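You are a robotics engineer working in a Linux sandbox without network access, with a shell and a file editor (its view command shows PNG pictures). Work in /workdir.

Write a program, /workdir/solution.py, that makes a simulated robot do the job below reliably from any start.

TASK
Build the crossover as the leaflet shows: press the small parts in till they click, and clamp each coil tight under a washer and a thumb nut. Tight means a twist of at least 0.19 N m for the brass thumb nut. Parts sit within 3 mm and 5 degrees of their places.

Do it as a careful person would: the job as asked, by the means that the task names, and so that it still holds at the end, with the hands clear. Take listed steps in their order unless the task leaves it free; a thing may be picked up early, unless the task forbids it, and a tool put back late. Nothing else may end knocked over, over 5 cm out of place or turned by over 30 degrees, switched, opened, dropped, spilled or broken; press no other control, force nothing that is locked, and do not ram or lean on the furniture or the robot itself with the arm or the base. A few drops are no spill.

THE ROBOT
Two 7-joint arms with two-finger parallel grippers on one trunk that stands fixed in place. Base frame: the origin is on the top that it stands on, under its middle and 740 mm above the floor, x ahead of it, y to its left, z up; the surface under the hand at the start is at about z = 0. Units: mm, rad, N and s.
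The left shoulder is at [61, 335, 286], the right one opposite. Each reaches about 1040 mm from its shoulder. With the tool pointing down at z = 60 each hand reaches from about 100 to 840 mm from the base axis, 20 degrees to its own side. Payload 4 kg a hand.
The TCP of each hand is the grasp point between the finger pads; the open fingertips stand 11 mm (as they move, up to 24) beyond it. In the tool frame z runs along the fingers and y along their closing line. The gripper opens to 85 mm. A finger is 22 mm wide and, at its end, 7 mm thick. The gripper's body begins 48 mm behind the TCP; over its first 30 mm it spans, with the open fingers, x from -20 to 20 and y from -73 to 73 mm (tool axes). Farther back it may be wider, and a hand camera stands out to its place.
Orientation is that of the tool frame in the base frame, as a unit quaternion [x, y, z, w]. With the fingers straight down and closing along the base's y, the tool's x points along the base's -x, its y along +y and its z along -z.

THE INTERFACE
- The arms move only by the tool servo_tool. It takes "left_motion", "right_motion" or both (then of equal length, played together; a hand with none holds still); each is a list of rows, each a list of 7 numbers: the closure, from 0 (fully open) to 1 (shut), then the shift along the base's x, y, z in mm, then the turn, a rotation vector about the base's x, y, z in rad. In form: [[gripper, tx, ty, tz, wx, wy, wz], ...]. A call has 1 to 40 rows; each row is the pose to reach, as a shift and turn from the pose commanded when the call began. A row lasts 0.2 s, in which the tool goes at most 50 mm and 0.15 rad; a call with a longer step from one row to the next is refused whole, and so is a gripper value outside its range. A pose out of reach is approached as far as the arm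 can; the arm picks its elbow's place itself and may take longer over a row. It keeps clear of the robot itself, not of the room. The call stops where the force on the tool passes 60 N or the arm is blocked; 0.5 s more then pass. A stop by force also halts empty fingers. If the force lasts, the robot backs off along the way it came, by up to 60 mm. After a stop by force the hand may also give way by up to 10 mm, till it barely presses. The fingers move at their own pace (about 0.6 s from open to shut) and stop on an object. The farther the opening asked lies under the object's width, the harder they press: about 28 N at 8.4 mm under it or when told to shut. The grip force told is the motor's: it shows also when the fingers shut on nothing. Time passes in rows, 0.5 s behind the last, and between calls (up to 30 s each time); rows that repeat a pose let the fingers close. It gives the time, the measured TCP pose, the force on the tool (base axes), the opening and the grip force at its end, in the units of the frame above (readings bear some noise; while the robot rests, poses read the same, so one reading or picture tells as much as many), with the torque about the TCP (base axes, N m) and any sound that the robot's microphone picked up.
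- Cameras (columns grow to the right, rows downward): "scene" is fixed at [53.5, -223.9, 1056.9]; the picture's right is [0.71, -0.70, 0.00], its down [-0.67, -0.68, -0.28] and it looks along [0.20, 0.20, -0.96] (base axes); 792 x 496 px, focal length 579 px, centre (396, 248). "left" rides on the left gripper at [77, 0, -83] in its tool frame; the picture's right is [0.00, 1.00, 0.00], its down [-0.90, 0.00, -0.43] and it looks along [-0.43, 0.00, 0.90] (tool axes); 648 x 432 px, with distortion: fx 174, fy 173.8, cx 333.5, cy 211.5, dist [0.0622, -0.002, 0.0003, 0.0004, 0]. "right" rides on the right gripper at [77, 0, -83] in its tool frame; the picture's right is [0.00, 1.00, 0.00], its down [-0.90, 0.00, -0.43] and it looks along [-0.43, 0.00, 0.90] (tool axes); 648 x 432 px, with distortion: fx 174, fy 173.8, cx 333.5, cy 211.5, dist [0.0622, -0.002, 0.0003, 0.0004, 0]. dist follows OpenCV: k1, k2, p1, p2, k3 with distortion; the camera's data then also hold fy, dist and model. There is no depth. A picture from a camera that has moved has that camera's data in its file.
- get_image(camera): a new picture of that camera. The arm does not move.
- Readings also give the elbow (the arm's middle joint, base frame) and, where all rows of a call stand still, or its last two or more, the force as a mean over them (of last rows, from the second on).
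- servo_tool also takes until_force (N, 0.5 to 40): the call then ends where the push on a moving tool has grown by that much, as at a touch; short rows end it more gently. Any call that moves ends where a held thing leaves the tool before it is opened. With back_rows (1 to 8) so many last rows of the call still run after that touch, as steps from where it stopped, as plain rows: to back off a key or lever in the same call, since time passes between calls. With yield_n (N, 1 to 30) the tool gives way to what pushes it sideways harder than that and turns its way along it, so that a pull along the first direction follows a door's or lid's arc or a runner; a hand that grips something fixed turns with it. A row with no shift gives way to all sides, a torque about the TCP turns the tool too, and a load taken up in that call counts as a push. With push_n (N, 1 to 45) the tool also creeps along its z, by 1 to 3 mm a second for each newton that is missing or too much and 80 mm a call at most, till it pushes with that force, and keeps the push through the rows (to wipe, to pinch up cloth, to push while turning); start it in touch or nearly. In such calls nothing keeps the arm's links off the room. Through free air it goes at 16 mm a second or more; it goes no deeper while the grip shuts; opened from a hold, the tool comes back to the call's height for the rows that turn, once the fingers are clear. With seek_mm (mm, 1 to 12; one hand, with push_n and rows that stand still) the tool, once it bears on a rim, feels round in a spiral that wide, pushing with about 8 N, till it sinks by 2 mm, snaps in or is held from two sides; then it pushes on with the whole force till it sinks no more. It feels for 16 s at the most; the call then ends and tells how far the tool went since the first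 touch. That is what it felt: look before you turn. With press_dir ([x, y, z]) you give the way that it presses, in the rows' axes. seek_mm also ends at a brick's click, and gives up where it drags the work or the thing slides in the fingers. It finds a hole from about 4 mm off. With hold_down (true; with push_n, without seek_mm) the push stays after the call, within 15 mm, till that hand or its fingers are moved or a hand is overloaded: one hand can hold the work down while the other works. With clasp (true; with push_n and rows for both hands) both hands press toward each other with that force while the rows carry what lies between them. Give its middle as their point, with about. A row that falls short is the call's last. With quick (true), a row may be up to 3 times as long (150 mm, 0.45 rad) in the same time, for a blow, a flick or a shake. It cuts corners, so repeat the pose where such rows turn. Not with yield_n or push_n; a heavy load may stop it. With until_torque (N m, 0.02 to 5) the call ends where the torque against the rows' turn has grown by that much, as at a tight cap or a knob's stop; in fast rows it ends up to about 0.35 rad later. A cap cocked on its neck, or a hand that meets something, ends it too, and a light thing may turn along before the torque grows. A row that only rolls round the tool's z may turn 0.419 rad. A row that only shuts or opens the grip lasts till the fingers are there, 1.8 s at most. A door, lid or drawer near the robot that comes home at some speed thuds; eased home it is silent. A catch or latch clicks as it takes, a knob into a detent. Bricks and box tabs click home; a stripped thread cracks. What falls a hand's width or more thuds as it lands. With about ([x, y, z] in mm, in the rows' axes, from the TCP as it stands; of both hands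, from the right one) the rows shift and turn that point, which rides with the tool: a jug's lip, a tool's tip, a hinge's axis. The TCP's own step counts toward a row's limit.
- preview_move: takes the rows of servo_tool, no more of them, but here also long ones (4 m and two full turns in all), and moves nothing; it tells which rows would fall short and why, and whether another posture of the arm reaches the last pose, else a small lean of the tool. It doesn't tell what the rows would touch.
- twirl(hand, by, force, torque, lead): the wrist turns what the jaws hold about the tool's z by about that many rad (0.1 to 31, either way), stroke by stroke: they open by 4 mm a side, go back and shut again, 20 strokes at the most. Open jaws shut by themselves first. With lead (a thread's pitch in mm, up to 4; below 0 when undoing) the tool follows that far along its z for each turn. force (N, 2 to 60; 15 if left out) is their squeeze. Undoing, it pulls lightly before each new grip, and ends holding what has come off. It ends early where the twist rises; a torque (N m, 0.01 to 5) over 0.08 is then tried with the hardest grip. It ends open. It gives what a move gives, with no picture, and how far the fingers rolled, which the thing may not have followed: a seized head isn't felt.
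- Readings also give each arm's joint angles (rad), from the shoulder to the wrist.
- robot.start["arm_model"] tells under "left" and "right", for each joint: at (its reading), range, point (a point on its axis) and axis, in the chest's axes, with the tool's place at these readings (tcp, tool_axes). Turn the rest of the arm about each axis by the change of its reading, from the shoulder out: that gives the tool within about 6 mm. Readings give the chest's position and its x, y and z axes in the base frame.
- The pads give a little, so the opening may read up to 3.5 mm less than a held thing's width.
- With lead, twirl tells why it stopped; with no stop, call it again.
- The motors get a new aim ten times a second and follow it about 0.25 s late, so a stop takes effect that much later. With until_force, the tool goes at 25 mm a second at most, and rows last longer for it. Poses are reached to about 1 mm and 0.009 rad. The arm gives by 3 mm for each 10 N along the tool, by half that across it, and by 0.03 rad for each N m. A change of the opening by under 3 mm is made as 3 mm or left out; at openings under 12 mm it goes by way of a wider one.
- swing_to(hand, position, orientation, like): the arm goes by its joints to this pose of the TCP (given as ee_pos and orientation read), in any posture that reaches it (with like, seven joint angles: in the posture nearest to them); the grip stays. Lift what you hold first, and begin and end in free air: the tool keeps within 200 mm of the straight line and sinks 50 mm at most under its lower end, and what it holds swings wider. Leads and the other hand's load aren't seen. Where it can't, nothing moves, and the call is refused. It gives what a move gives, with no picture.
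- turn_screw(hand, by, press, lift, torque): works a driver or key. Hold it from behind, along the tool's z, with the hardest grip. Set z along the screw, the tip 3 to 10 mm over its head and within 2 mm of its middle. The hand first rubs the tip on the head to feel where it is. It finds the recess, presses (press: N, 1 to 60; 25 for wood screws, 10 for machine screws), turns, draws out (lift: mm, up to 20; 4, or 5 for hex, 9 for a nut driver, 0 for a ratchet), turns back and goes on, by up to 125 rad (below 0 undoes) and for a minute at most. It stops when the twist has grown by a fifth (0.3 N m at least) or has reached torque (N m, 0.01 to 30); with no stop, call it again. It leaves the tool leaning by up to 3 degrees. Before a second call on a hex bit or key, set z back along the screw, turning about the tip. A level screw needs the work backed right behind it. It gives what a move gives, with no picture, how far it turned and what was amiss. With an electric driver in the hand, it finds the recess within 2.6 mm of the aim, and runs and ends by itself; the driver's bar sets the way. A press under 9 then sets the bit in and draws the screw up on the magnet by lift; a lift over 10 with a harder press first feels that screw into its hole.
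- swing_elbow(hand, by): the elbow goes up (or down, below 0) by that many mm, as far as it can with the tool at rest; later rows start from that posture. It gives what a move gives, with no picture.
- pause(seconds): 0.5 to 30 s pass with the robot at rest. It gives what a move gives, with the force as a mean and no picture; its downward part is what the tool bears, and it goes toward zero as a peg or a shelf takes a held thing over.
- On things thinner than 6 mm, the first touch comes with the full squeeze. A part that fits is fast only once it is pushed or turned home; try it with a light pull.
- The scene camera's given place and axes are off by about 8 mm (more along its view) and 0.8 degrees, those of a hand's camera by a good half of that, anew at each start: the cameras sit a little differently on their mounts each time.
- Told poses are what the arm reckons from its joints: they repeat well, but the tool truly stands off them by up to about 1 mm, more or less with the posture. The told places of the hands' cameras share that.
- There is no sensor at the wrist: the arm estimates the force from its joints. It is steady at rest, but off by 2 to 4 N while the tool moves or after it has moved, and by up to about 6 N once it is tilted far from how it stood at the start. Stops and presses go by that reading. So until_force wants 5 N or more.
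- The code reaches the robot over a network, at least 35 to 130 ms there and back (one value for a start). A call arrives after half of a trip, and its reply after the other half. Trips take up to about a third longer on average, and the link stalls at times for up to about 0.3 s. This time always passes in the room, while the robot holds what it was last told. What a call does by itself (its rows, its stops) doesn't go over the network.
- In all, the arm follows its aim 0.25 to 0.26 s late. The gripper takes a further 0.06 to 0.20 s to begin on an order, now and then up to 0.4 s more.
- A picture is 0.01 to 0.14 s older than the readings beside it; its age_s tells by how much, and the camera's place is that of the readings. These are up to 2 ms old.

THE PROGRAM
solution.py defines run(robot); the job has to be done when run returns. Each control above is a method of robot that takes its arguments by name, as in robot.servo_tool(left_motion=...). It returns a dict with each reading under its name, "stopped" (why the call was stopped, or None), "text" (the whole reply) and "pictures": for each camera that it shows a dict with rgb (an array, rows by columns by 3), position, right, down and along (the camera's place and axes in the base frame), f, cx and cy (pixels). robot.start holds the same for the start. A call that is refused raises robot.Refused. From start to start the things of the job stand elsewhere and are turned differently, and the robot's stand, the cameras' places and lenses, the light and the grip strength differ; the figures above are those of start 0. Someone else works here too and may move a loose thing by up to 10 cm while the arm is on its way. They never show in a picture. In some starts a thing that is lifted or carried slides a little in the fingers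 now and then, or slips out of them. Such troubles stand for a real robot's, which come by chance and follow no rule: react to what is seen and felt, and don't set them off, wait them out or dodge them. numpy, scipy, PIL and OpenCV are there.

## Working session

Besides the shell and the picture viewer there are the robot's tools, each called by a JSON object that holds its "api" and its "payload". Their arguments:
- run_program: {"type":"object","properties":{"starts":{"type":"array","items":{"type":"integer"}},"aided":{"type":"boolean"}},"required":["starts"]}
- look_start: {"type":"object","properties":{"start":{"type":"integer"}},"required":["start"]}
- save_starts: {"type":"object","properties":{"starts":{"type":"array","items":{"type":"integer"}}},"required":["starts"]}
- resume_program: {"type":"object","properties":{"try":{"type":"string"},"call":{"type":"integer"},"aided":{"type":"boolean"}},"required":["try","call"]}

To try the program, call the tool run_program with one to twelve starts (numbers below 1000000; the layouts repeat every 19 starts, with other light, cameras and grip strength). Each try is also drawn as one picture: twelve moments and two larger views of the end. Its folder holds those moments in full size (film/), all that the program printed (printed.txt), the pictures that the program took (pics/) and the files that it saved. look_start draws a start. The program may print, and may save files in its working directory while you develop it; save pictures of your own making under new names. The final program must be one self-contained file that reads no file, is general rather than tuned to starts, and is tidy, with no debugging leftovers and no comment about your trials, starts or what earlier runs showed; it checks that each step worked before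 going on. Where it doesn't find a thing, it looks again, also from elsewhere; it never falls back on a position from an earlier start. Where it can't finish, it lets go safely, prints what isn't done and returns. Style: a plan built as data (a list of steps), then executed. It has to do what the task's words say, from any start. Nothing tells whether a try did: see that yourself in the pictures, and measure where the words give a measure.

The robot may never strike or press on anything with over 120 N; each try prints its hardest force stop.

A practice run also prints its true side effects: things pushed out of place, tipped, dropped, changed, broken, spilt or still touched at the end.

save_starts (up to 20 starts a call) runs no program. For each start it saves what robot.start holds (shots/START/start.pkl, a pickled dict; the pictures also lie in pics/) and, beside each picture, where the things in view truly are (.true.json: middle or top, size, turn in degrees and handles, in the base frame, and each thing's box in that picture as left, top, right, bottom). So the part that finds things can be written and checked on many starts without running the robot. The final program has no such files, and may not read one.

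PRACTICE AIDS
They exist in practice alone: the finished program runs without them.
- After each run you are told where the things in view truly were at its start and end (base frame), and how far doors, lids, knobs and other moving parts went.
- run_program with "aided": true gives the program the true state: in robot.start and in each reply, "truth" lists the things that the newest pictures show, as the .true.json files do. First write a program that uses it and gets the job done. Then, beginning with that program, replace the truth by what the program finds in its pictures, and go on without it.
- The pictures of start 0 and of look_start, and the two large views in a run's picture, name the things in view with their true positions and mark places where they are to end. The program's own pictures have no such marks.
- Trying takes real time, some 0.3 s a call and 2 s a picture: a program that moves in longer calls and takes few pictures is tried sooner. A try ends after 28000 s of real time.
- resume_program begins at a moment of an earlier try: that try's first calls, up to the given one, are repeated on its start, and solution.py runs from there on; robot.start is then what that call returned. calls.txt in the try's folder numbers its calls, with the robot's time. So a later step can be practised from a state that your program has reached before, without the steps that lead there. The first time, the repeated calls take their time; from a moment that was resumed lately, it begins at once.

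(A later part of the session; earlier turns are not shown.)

View /workdir/v/m0.png

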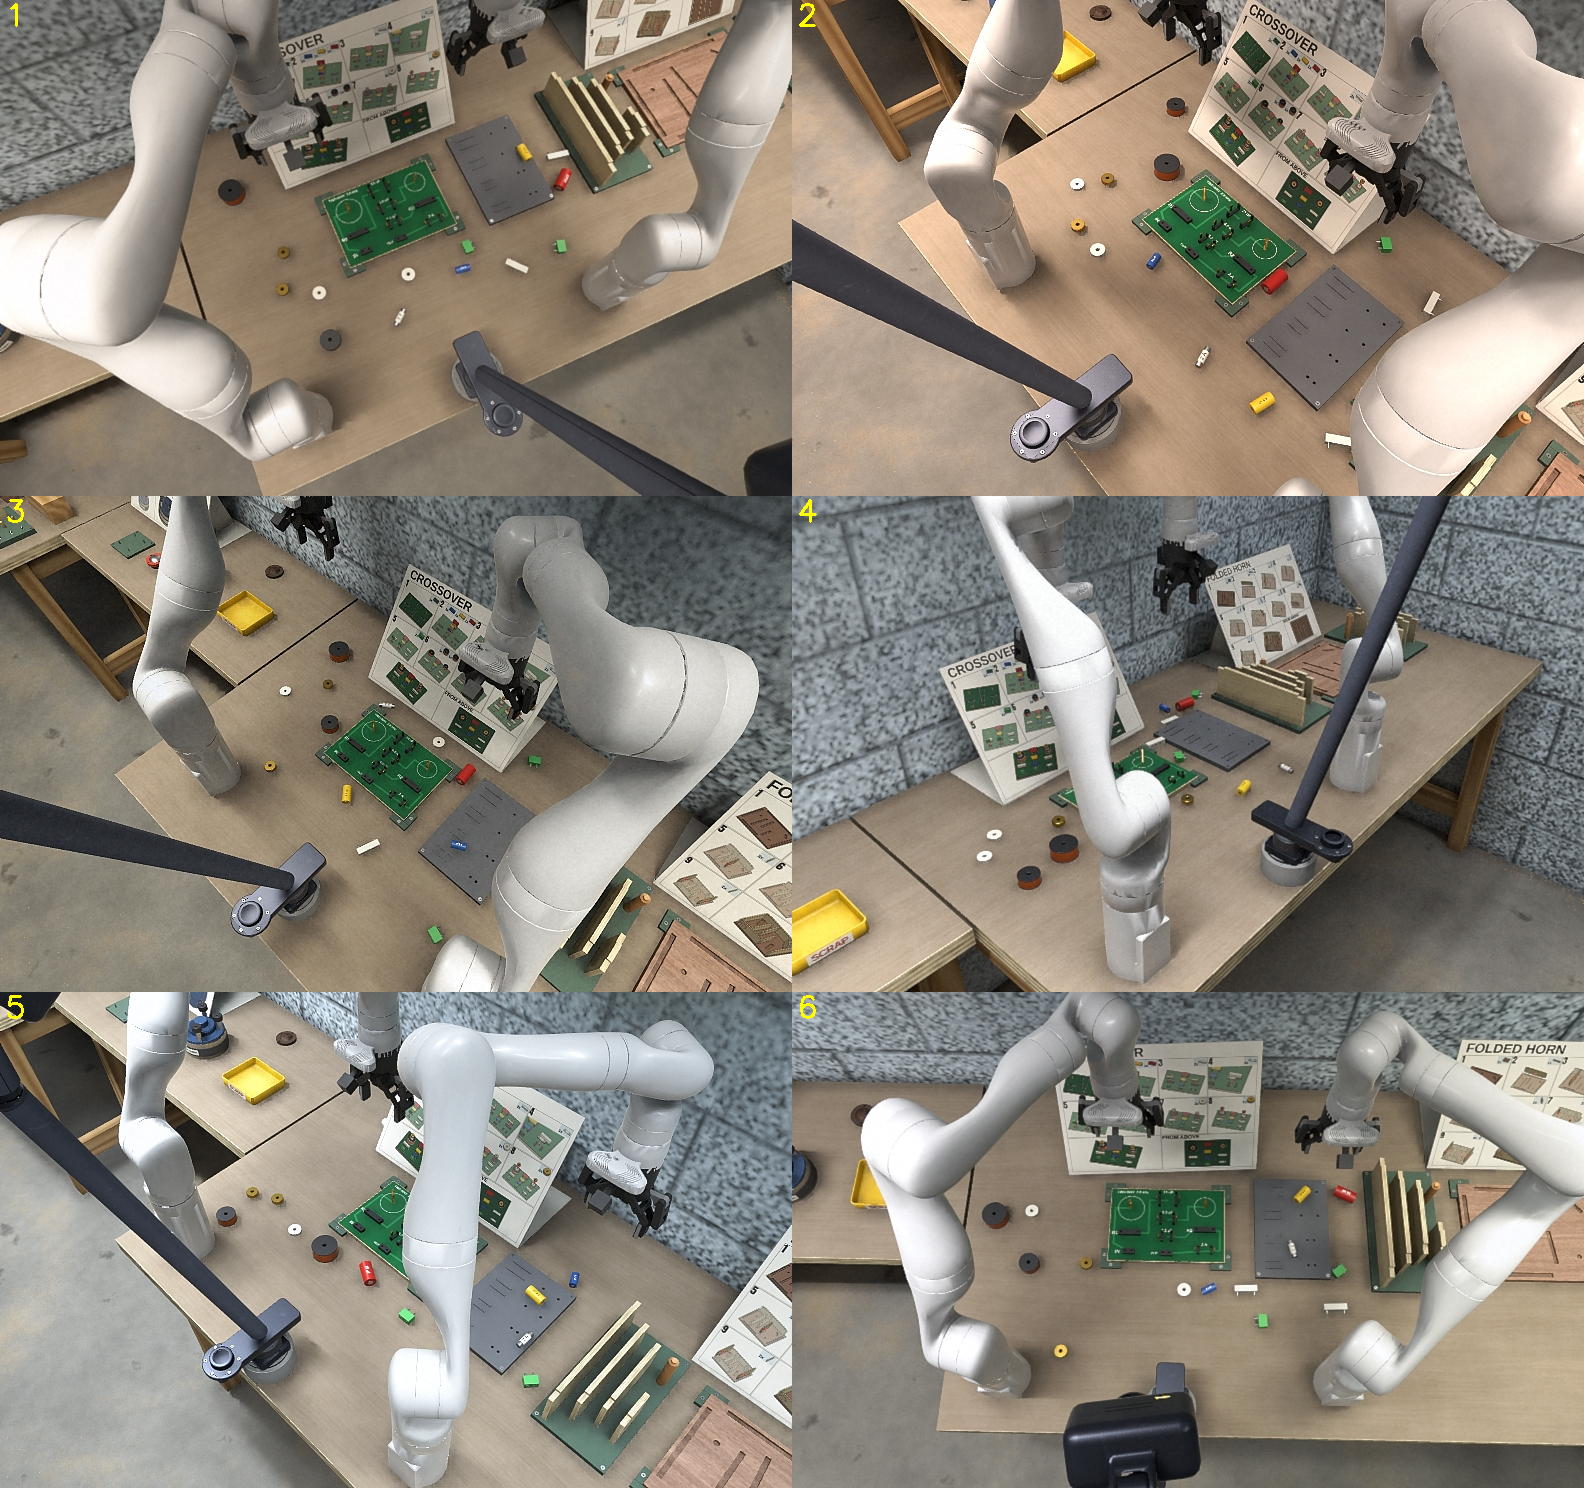

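View /workdir/v/m1.png

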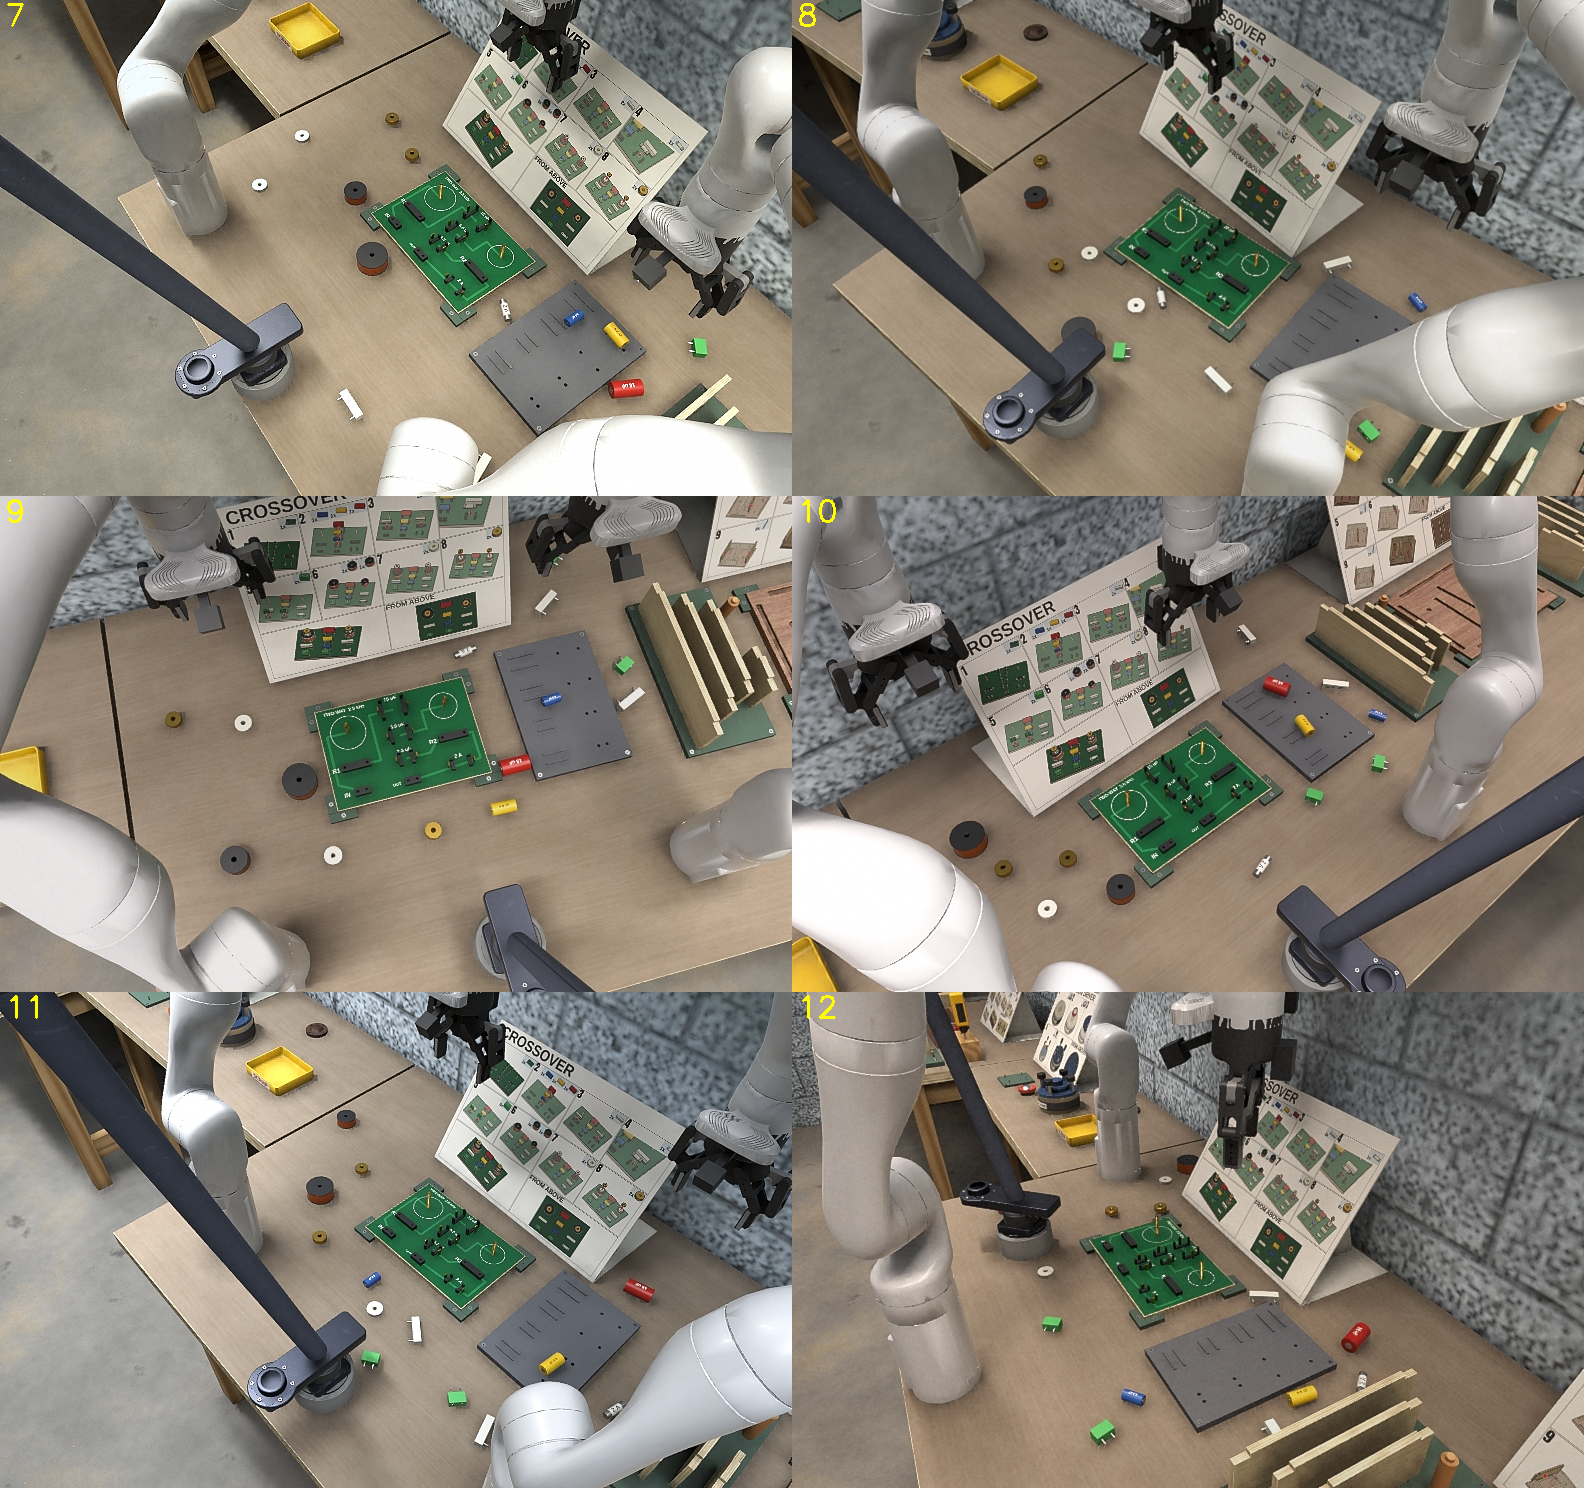

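View /workdir/v/m2.png

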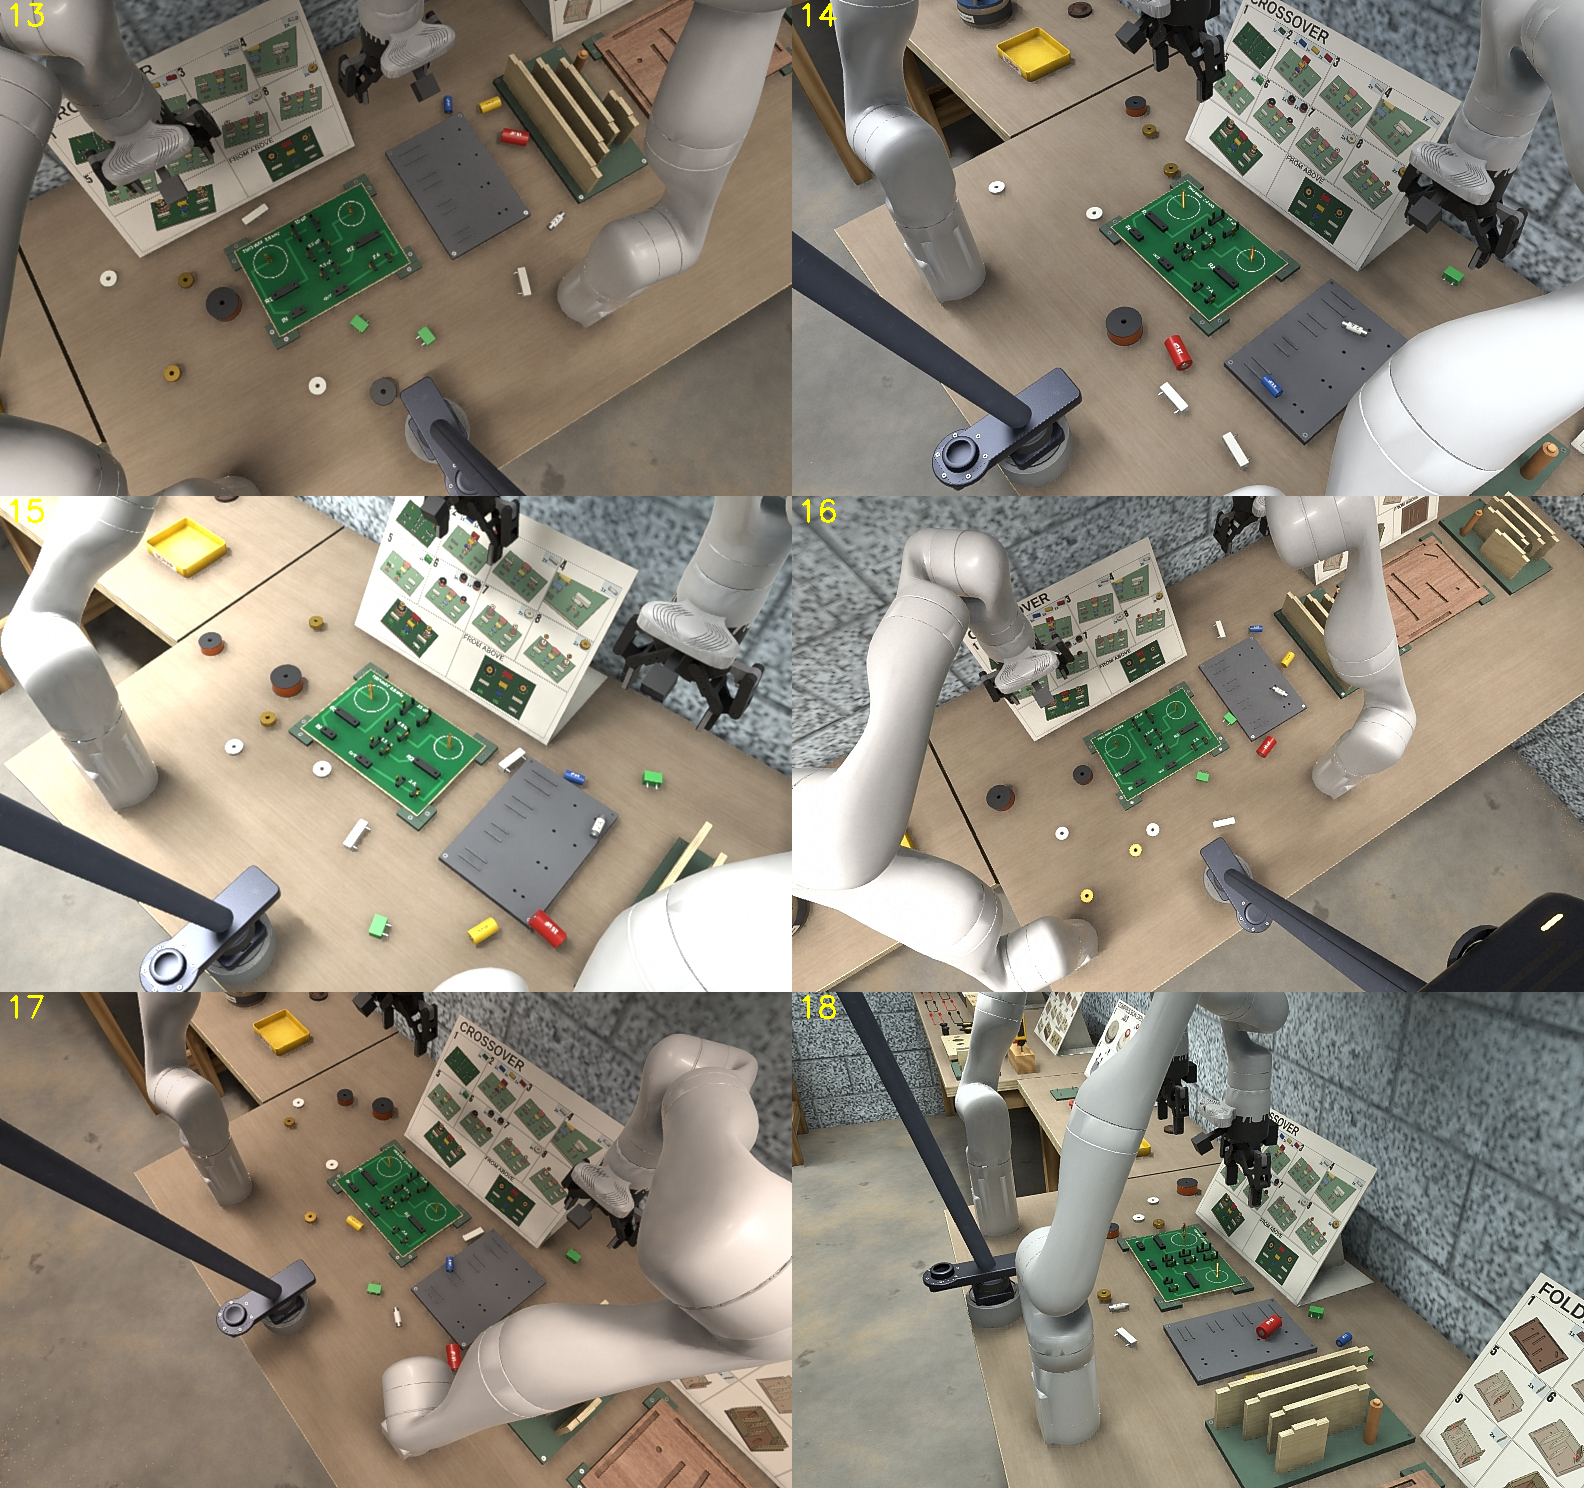

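```bash
cd /workdir; python3 -c "
import pickle,numpy as np
for s in range(19):
    d=pickle.load(open(f'shots/{s}/start.pkl','rb'))
    p=d['pictures']
    print(s,d['left_ee_pos'],d['right_ee_pos'],np.round(d['left_orientation'],2),np.round(d['right_orientation'],2),d['chest position'],p['scene']['position'],p['scene']['f'],p['scene']['rgb'].shape,p['left']['f'],p['right']['f'],p['left']['rgb'].shape, np.round(p['left']['position']-np.array(d['left_ee_pos'])),np.round(p['left']['along'],2))
"
```

```text
0 [451.2, 92.4, 272.0] [465.9, -279.8, 320.9] [-0.  1. -0.  0.] [0. 1. 0. 0.] [-0.0, 0.3, 285.6] [  53.5 -223.9 1056.9] 579.4 (496, 792, 3) 174.0 174.0 (432, 648, 3) [-76.   1.  83.] [ 0.43 -0.   -0.9 ]
1 [429.2, 164.6, 336.3] [497.3, -219.4, 270.2] [ 0.  1.  0. -0.] [0. 1. 0. 0.] [0.1, 0.1, 285.7] [  -5.   161.3 1061.8] 512.9 (496, 792, 3) 174.0 174.0 (432, 648, 3) [-78.   1.  83.] [ 0.43  0.   -0.9 ]
2 [504.6, 339.5, 257.6] [451.5, -87.5, 270.1] [0. 1. 0. 0.] [0. 1. 0. 0.] [-0.0, -0.0, 285.9] [ -92.4 -312.7  928.5] 577.5 (496, 792, 3) 174.0 174.0 (432, 648, 3) [-79.  -0.  82.] [ 0.43 -0.   -0.9 ]
3 [545.7, 485.3, 261.7] [452.2, -84.1, 268.1] [0. 1. 0. 0.] [0. 1. 0. 0.] [-0.2, 0.0, 285.8] [ -41.3 -287.4  921.6] 461.9 (496, 792, 3) 174.0 174.0 (432, 648, 3) [-78.  -0.  82.] [ 0.43  0.   -0.9 ]
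4 [434.7, 149.5, 318.2] [486.0, -243.2, 318.8] [0. 1. 0. 0.] [0. 1. 0. 0.] [0.1, -0.2, 285.7] [-492.4  830.8  853.2] 681.4 (496, 792, 3) 174.0 174.0 (432, 648, 3) [-75.  -0.  82.] [ 0.43 -0.   -0.9 ]
5 [439.2, 135.9, 260.0] [498.6, -346.5, 277.2] [0. 1. 0. 0.] [-0.  1. -0.  0.] [0.0, -0.1, 285.7] [-252.7 -609.5 1132.2] 681.4 (496, 792, 3) 174.0 174.0 (432, 648, 3) [-76.   1.  83.] [ 0.43 -0.   -0.9 ]
6 [450.9, 91.7, 311.2] [458.2, -292.4, 247.5] [0. 1. 0. 0.] [0. 1. 0. 0.] [-0.2, -0.1, 285.8] [-167.2  -34.1 1390.9] 681.4 (496, 792, 3) 174.0 174.0 (432, 648, 3) [-76.  -1.  83.] [ 0.43  0.   -0.9 ]
7 [580.5, 76.6, 250.6] [441.3, -317.4, 268.3] [-0.  1.  0.  0.] [0. 1. 0. 0.] [-0.3, 0.1, 285.9] [ -67.  -457.5  965.9] 659.6 (496, 792, 3) 174.0 174.0 (432, 648, 3) [-76.  -0.  83.] [ 0.43  0.   -0.9 ]
8 [440.7, 131.3, 278.5] [363.4, -281.5, 345.1] [0. 1. 0. 0.] [-0.  1.  0.  0.] [-0.1, -0.0, 285.6] [-219.3 -420.2  925.1] 681.4 (496, 792, 3) 174.0 174.0 (432, 648, 3) [-76.  -1.  83.] [ 0.43  0.   -0.9 ]
9 [474.4, 265.0, 313.5] [423.0, -180.4, 309.7] [0. 1. 0. 0.] [0. 1. 0. 0.] [0.2, -0.1, 285.7] [   8.   156.4 1051.3] 681.4 (496, 792, 3) 174.0 174.0 (432, 648, 3) [-76.  -1.  83.] [ 0.43  0.   -0.9 ]
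10 [471.6, 270.3, 339.1] [442.2, -127.1, 252.6] [0. 1. 0. 0.] [0. 1. 0. 0.] [0.0, -0.1, 285.8] [-158.8  375.5  946. ] 681.4 (496, 792, 3) 174.0 174.0 (432, 648, 3) [-77.   1.  83.] [ 0.43  0.   -0.9 ]
11 [434.3, 152.2, 312.8] [469.5, -273.6, 300.0] [-0.  1. -0.  0.] [0. 1. 0. 0.] [-0.0, 0.1, 286.0] [-234.  -402.9  910.9] 626.8 (496, 792, 3) 174.0 174.0 (432, 648, 3) [-76.   1.  82.] [ 0.43 -0.   -0.9 ]
12 [386.5, 247.5, 314.1] [434.4, -151.5, 332.7] [ 0.  1.  0. -0.] [-0.  1.  0.  0.] [-0.0, 0.2, 285.7] [ 559.6 -774.6  620.2] 572.6 (496, 792, 3) 174.0 174.0 (432, 648, 3) [-76.   1.  83.] [ 0.43  0.   -0.9 ]
13 [437.7, 137.6, 334.1] [427.0, -171.3, 292.1] [ 0.  1.  0. -0.] [ 0.  1.  0. -0.] [-0.0, -0.1, 285.8] [   9.8   63.4 1083. ] 657.7 (496, 792, 3) 174.0 174.0 (432, 648, 3) [-76.   0.  83.] [ 0.43 -0.   -0.9 ]
14 [420.1, 187.1, 292.1] [501.6, -210.1, 239.9] [-0.  1.  0.  0.] [0. 1. 0. 0.] [-0.1, -0.1, 285.8] [ -77.1 -414.4  863.4] 681.4 (496, 792, 3) 174.0 174.0 (432, 648, 3) [-78.   0.  83.] [ 0.43  0.   -0.9 ]
15 [580.7, 90.6, 271.3] [470.7, -271.8, 309.6] [-0.  1. -0.  0.] [0. 1. 0. 0.] [0.1, 0.0, 285.8] [ -91.3 -366.8  912.6] 680.4 (496, 792, 3) 174.0 174.0 (432, 648, 3) [-78.  -1.  82.] [ 0.43  0.   -0.9 ]
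16 [442.6, 126.0, 304.5] [538.5, -379.5, 265.4] [-0.  1. -0.  0.] [0. 1. 0. 0.] [-0.2, -0.1, 285.8] [  -5.9  109.1 1059.7] 480.7 (496, 792, 3) 174.0 174.0 (432, 648, 3) [-78.   1.  82.] [ 0.43  0.   -0.9 ]
17 [428.6, 168.1, 336.3] [463.8, -283.4, 247.2] [-0.  1. -0. -0.] [-0.  1.  0.  0.] [0.0, 0.1, 285.7] [ -32.7 -405.8  933.5] 486.9 (496, 792, 3) 174.0 174.0 (432, 648, 3) [-75.   0.  83.] [ 0.43 -0.   -0.9 ]
18 [424.8, 175.6, 261.7] [435.9, -144.9, 249.0] [0. 1. 0. 0.] [-0.  1.  0.  0.] [0.0, 0.1, 285.6] [  -82.9 -1110.    796.5] 681.4 (496, 792, 3) 174.0 174.0 (432, 648, 3) [-78.   0.  83.] [ 0.43 -0.   -0.9 ]
```

```bash
cd /workdir; cat > solution.py <<'EOF'
import numpy as np, cv2, pickle
from scipy.spatial.transform import Rotation as Rot

def down(yaw=0.0):
    return Rot.from_euler('z', yaw).as_matrix() @ np.diag([-1., 1., -1.])

class A:
    def __init__(s, robot):
        s.r = robot; s.last = robot.start
    def pose(s, h):
        return np.array(s.last[h+'_ee_pos']), Rot.from_quat(s.last[h+'_orientation']).as_matrix()
    def move(s, h, p, R, g=0.0):
        p0, R0 = s.pose(h)
        d = np.array(p)-p0; w = Rot.from_matrix(R@R0.T).as_rotvec()
        n = int(max(1, np.ceil(np.linalg.norm(d)/40), np.ceil(np.linalg.norm(w)/0.13)))
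        rows = [[g, *(d*(i+1)/n), *(w*(i+1)/n)] for i in range(n)]
        s.last = s.r.servo_tool(**{h+'_motion': rows})
        print(s.last['text']); print(list(s.last.keys()), list(s.last.get('pictures', {}).keys()))
        return s.last

def run(robot):
    print([m for m in dir(robot) if not m.startswith('_')])
    a = A(robot)
    def shot(h):
        r = robot.get_image(camera=h)
        print(r.keys(), r['text'])
    # camera faces the leaflet: tool tilted
    def tilt(t): return Rot.from_euler('y', -t).as_matrix() @ down()
    a.move('left', [400, 27, 250], down())
    for y in (160, 27, -110):
        a.move('right', [400, -400, 320], down())
        a.move('left', [500, y, 130], tilt(0.25)); shot('left')
        a.move('left', [555, y, 200], tilt(0.35)); shot('left')
    a.move('left', [420, 20, 200], down())
    for y in (90, 20, -50):
        a.move('left', [440, y, 75], down()); shot('left')
        a.move('left', [370, y, 75], down()); shot('left')
    a.move('left', [420, 20, 200], down())
EOF
```

```text
(no output)
```

{"api": "run_program", "payload": {"starts": [0], "aided": true}}

```text
start 0: the program ran to its end; ended at 24 s after 30 calls; force stops 0; side effects: none; picture: runs/002_start0/film.png
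truly, at the start (base frame, mm): large copper coil middle [207.0, 44.0, 13.0], turned 41.0 degrees; nylon clamp washer middle [429.0, 192.0, 4.0], turned -27.0 degrees; small copper coil middle [531.0, 335.0, 10.0], turned 8.0 degrees; nylon clamp washer middle [197.0, 178.0, 4.0], turned -165.0 degrees; brass thumb nut middle [485.0, 184.0, 8.0], turned 79.0 degrees; brass thumb nut middle [311.0, 302.0, 8.0], turned 37.0 degrees; red capacitor middle [482.0, -258.0, 25.0], turned -42.0 degrees; yellow capacitor middle [265.0, -360.0, 10.0], turned -149.0 degrees; blue capacitor middle [543.0, -306.0, 8.0], turned -144.0 degrees; cartridge fuse middle [226.0, -199.0, 6.0], turned -132.0 degrees; ceramic resistor middle [410.0, -376.0, 7.0], turned -151.0 degrees; ceramic resistor middle [131.0, -104.0, 7.0], turned -11.0 degrees; terminal plug middle [241.0, -134.0, 8.0], turned -97.0 degrees; terminal plug middle [416.0, -154.0, 8.0], turned 99.0 degrees; leaflet middle [640.0, 27.0, 133.0], turned -89.0 degrees; crossover board middle [390.0, 20.0, 27.0], turned -90.0 degrees
truly, at the end (base frame, mm): large copper coil middle [207.0, 44.0, 13.0], turned 41.0 degrees; nylon clamp washer middle [429.0, 192.0, 4.0], turned -27.0 degrees; small copper coil middle [531.0, 335.0, 10.0], turned 8.0 degrees; nylon clamp washer middle [197.0, 178.0, 4.0], turned -165.0 degrees; brass thumb nut middle [485.0, 184.0, 8.0], turned 79.0 degrees; brass thumb nut middle [311.0, 302.0, 8.0], turned 37.0 degrees; red capacitor middle [482.0, -258.0, 25.0], turned -42.0 degrees; yellow capacitor middle [265.0, -360.0, 10.0], turned -149.0 degrees; blue capacitor middle [543.0, -306.0, 8.0], turned -144.0 degrees; cartridge fuse middle [226.0, -199.0, 6.0], turned -132.0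 degrees; ceramic resistor middle [410.0, -376.0, 7.0], turned -151.0 degrees; ceramic resistor middle [131.0, -104.0, 7.0], turned -11.0 degrees; terminal plug middle [241.0, -134.0, 8.0], turned -97.0 degrees; terminal plug middle [416.0, -154.0, 8.0], turned 99.0 degrees; crossover board middle [390.0, 20.0, 27.0], turned -90.0 degrees; leaflet middle [640.0, 27.0, 133.0], turned -89.0 degrees
ft_orientation: [0.002, 1.0, -0.003, 0.003]
left_contact_force: [0.4, 0.0, 3.4]
left_wrist_torque: [0.07, 0.04, -0.07]
left_grip_width: 85.1
left_grasp_force: 0.1
left_joint angles: [0.639, 0.733, -0.389, 1.669, 0.363, 0.805, 1.957]
left_elbow: [288.0, 168.0, 599.9]
right_ee_pos: [399.5, -400.4, 319.8]
right_orientation: [-0.001, 1.0, 0.001, 0.001]
right_contact_force: [-0.3, -1.0, -1.4]
right_wrist_torque: [0.23, -0.04, 0.03]
right_grip_width: 85.1
right_grasp_force: 0.1
right_joint angles: [-1.243, 0.578, -1.655, 1.686, 0.574, 1.518, 2.679]
right_elbow: [121.1, -545.9, 642.1]
left joints allow a turn about the tool's z of: [1.745, -6.283]
chest position: [-0.0, 0.3, 285.6]
chest axes: [[1.0, 0.0, 0.0], [0.0, 1.0, 0.0], [0.0, 0.0, 1.0]]
['stopped', 'text', 'time', 'left_ee_pos', 'left_orientation', 'left_contact_force', 'left_wrist_torque', 'left_grip_width', 'left_grasp_force', 'left_joint angles', 'left_elbow', 'right_ee_pos', 'right_orientation', 'right_contact_force', 'right_wrist_torque', 'right_grip_width', 'right_grasp_force', 'right_joint angles', 'right_elbow', "left joints allow a turn about the tool's z of", 'chest position', 'chest axes', 'truth', 'pictures'] []
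dict_keys(['stopped', 'text', 'taken', 'truth', 'pictures']) taken
time: 24.3
left_ee_pos: [419.6, 19.6, 199.8]
left_orientation: [-0.001, 1.0, 0.0, -0.002]
left_contact_force: [-1.1, 1.7, 2.5]
left_wrist_torque: [-0.21, -0.16, -0.14]
left_grip_width: 85.1
left_grasp_force: 0.1
left_joint angles: [0.414, 0.539, -0.459, 1.555, 0.255, 1.11, 2.21]
left_elbow: [258.0, 250.1, 648.0]
right_ee_pos: [399.5, -400.3, 319.9]
right_orientation: [-0.001, 1.0, 0.0, 0.001]
right_contact_force: [-0.3, -0.8, -1.2]
right_wrist_torque: [0.21, -0.03, 0.03]
right_grip_width: 85.1
right_grasp_force: 0.1
right_joint angles: [-1.243, 0.576, -1.655, 1.688, 0.576, 1.518, 2.679]
right_elbow: [121.1, -545.9, 642.1]
left joints allow a turn about the tool's z of: [1.571, -6.283]
chest position: [-0.0, 0.3, 285.6]
chest axes: [[1.0, 0.0, 0.0], [0.0, 1.0, 0.0], [0.0, 0.0, 1.0]]
['stopped', 'text', 'time', 'left_ee_pos', 'left_orientation', 'left_contact_force', 'left_wrist_torque', 'left_grip_width', 'left_grasp_force', 'left_joint angles', 'left_elbow', 'right_ee_pos', 'right_orientation', 'right_contact_force', 'right_wrist_torque', 'right_grip_width', 'right_grasp_force', 'right_joint angles', 'right_elbow', "left joints allow a turn about the tool's z of", 'chest position', 'chest axes', 'truth', 'pictures'] []
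```

```bash
cd /workdir; ls runs/002_start0 runs/002_start0/*/; cat runs/002_start0/calls.txt | cut -c1-150 | head -40; grep -n -A6 "^dict_keys" runs/002_start0/printed.txt | head -20; head -3 runs/002_start0/printed.txt
```

```text
runs/002_start0:
calls.txt
film
film.png
pics
printed.txt
solution.py

runs/002_start0/film/:
00_0s.png
01_0s.png
02_6s.png
03_6s.png
04_12s.png
05_12s.png
06_18s.png
07_18s.png
08_24s.png
09_24s.png
10_24s.png
11_24s.png

runs/002_start0/pics/:
000_left.json
000_left.png
000_right.json
000_right.png
000_scene.json
000_scene.png
004_left.json
004_left.png
007_left.json
007_left.png
010_left.json
010_left.png
012_left.json
012_left.png
016_left.json
016_left.png
018_left.json
018_left.png
021_left.json
021_left.png
024_left.json
024_left.png
026_left.json
026_left.png
028_left.json
028_left.png
030_left.json
030_left.png
032_left.json
032_left.png
1 1.2 s servo_tool
2 2.6 s servo_tool
3 4.4 s servo_tool
4 4.5 s get_image
5 5.8 s servo_tool
6 5.9 s get_image
7 6.7 s servo_tool
8 8.1 s servo_tool
9 8.2 s get_image
10 9.4 s servo_tool
11 9.5 s get_image
12 10.3 s servo_tool
13 12.2 s servo_tool
14 12.3 s get_image
15 13.5 s servo_tool
16 13.6 s get_image
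17 15.2 s servo_tool
18 16.6 s servo_tool
19 16.8 s get_image
20 17.8 s servo_tool
21 17.9 s get_image
22 19.1 s servo_tool
23 19.2 s get_image
24 20.2 s servo_tool
25 20.3 s get_image
26 21.5 s servo_tool
27 21.6 s get_image
28 22.6 s servo_tool
29 22.7 s get_image
30 24.3 s servo_tool
65:dict_keys(['stopped', 'text', 'taken', 'truth', 'pictures']) taken
66-time: 5.8
67-left_ee_pos: [554.4, 160.1, 200.3]
68-left_orientation: [0.002, 0.984, 0.001, 0.175]
69-left_contact_force: [-0.3, 2.5, 0.1]
70-left_wrist_torque: [-0.37, 0.01, -0.24]
71-left_grip_width: 85.1
--
87:dict_keys(['stopped', 'text', 'taken', 'truth', 'pictures']) taken
88-time: 6.7
89-left_ee_pos: [554.2, 159.8, 200.0]
90-left_orientation: [0.002, 0.984, 0.001, 0.176]
91-left_contact_force: [-0.8, 1.9, 0.4]
92-left_wrist_torque: [-0.29, -0.05, -0.21]
93-left_grip_width: 85.1
--
130:dict_keys(['stopped', 'text', 'taken', 'truth', 'pictures']) taken
131-time: 9.4
132-left_ee_pos: [555.9, 26.6, 200.8]
133-left_orientation: [0.0, 0.985, 0.0, 0.173]
['Refused', 'start']
time: 1.2
left_ee_pos: [399.4, 26.7, 249.7]
```

```bash
cd /workdir; python3 -c "
import cv2,numpy as np
d='runs/002_start0/pics/'
ims=[cv2.rotate(cv2.imread(d+f'{n:03d}_left.png'),cv2.ROTATE_180) for n in (4,7,10,12,16,18)]
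cv2.imwrite('v/a.png',np.vstack([np.hstack(ims[i:i+2]) for i in (0,2,4)]))
ims=[cv2.rotate(cv2.imread(d+f'{n:03d}_left.png'),cv2.ROTATE_180) for n in (21,24,26,28,30,32)]
cv2.imwrite('v/b.png',np.vstack([np.hstack(ims[i:i+2]) for i in (0,2,4)]))
"
```

```text
(no output)
```

View /workdir/v/a.png

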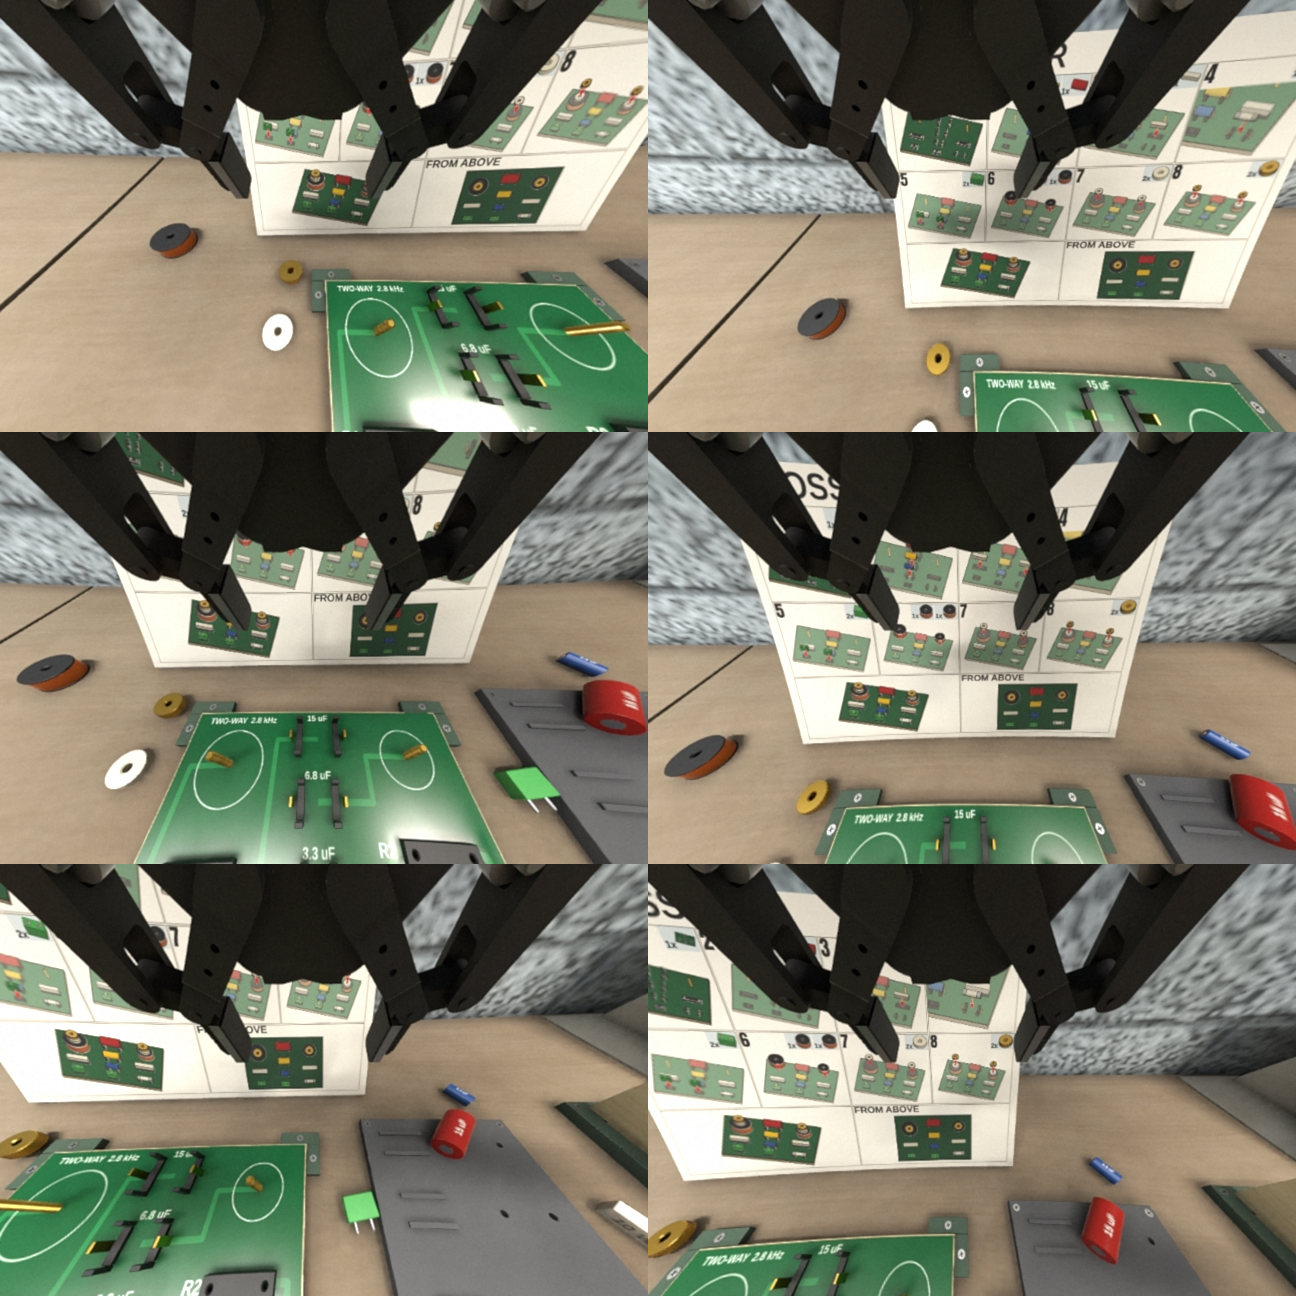

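View /workdir/v/b.png

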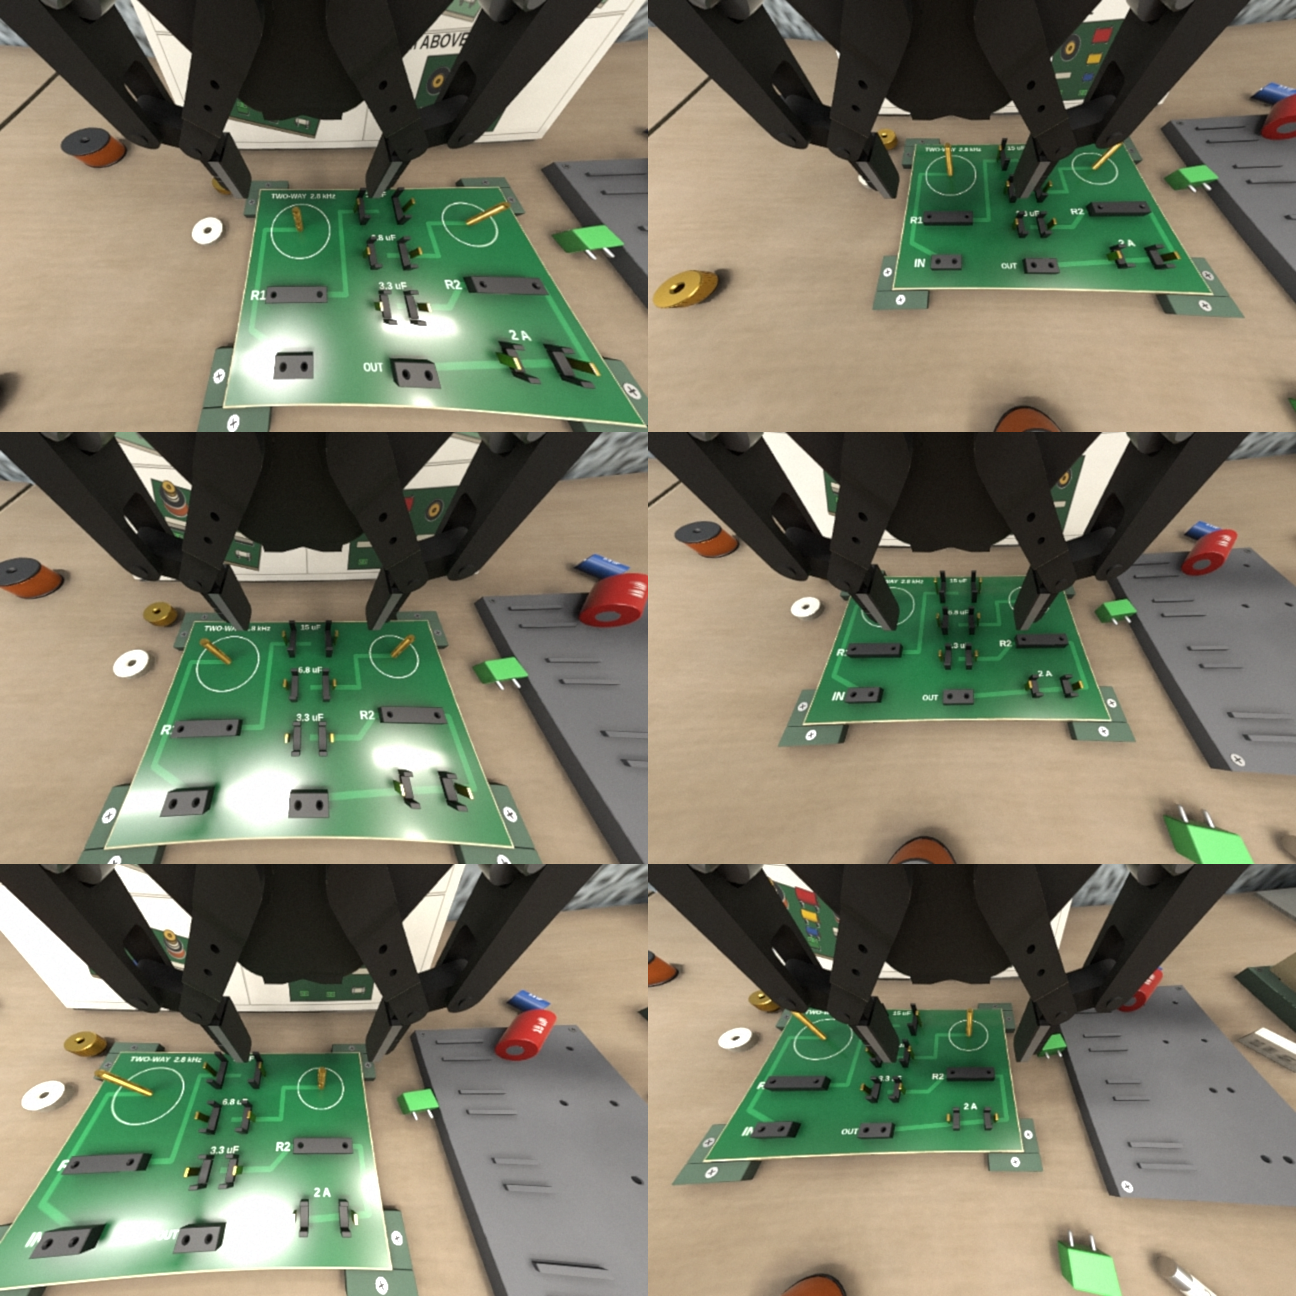

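```bash
cd /workdir; python3 - <<'EOF'
s=open('solution.py').read()
s=s[:s.index('def run(robot)')].replace("print(s.last['text']); print(list(s.last.keys()), list(s.last.get('pictures', {}).keys()))","print(s.last['stopped'], s.last[h+'_ee_pos'], s.last[h+'_joint angles'])")
s+='''
def run(robot):
    a = A(robot)
    def shot(h):
        r = robot.get_image(camera=h)
    def tilt(t): return Rot.from_euler('y', -t).as_matrix() @ down()
    a.move('right', [400, -400, 320], down())
    a.move('left', [480, 180, 280], tilt(1.1))
    for z,x in ((275,600),(200,578),(140,555)):
        for y in ((180,75,-25,-130) if z!=200 else (-130,-25,75,180)):
            a.move('left', [x, y, z], tilt(1.1 if z>150 else 0.8)); shot('left')
    a.move('left', [420, 200, 200], down())
    for p in ([485+30,184,30],[429+40,192,25],[207+50,44,45]):
        a.move('left', [p[0],p[1],120], down())
        a.move('left', p, down()); shot('left')
        a.move('left', [p[0],p[1],120], down())
    a.move('left', [350, 300, 250], down())
    for p in ([410+40,-376+20,45],[241+40,-134,30],[226+40,-199,30],[265+40,-340,40],[131+40,-104,30]):
        a.move('right', [p[0],p[1],150], down())
        a.move('right', p, down()); shot('right')
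        a.move('right', [p[0],p[1],150], down())
'''
open('solution.py','w').write(s)
EOF
```

```text
(no output)
```

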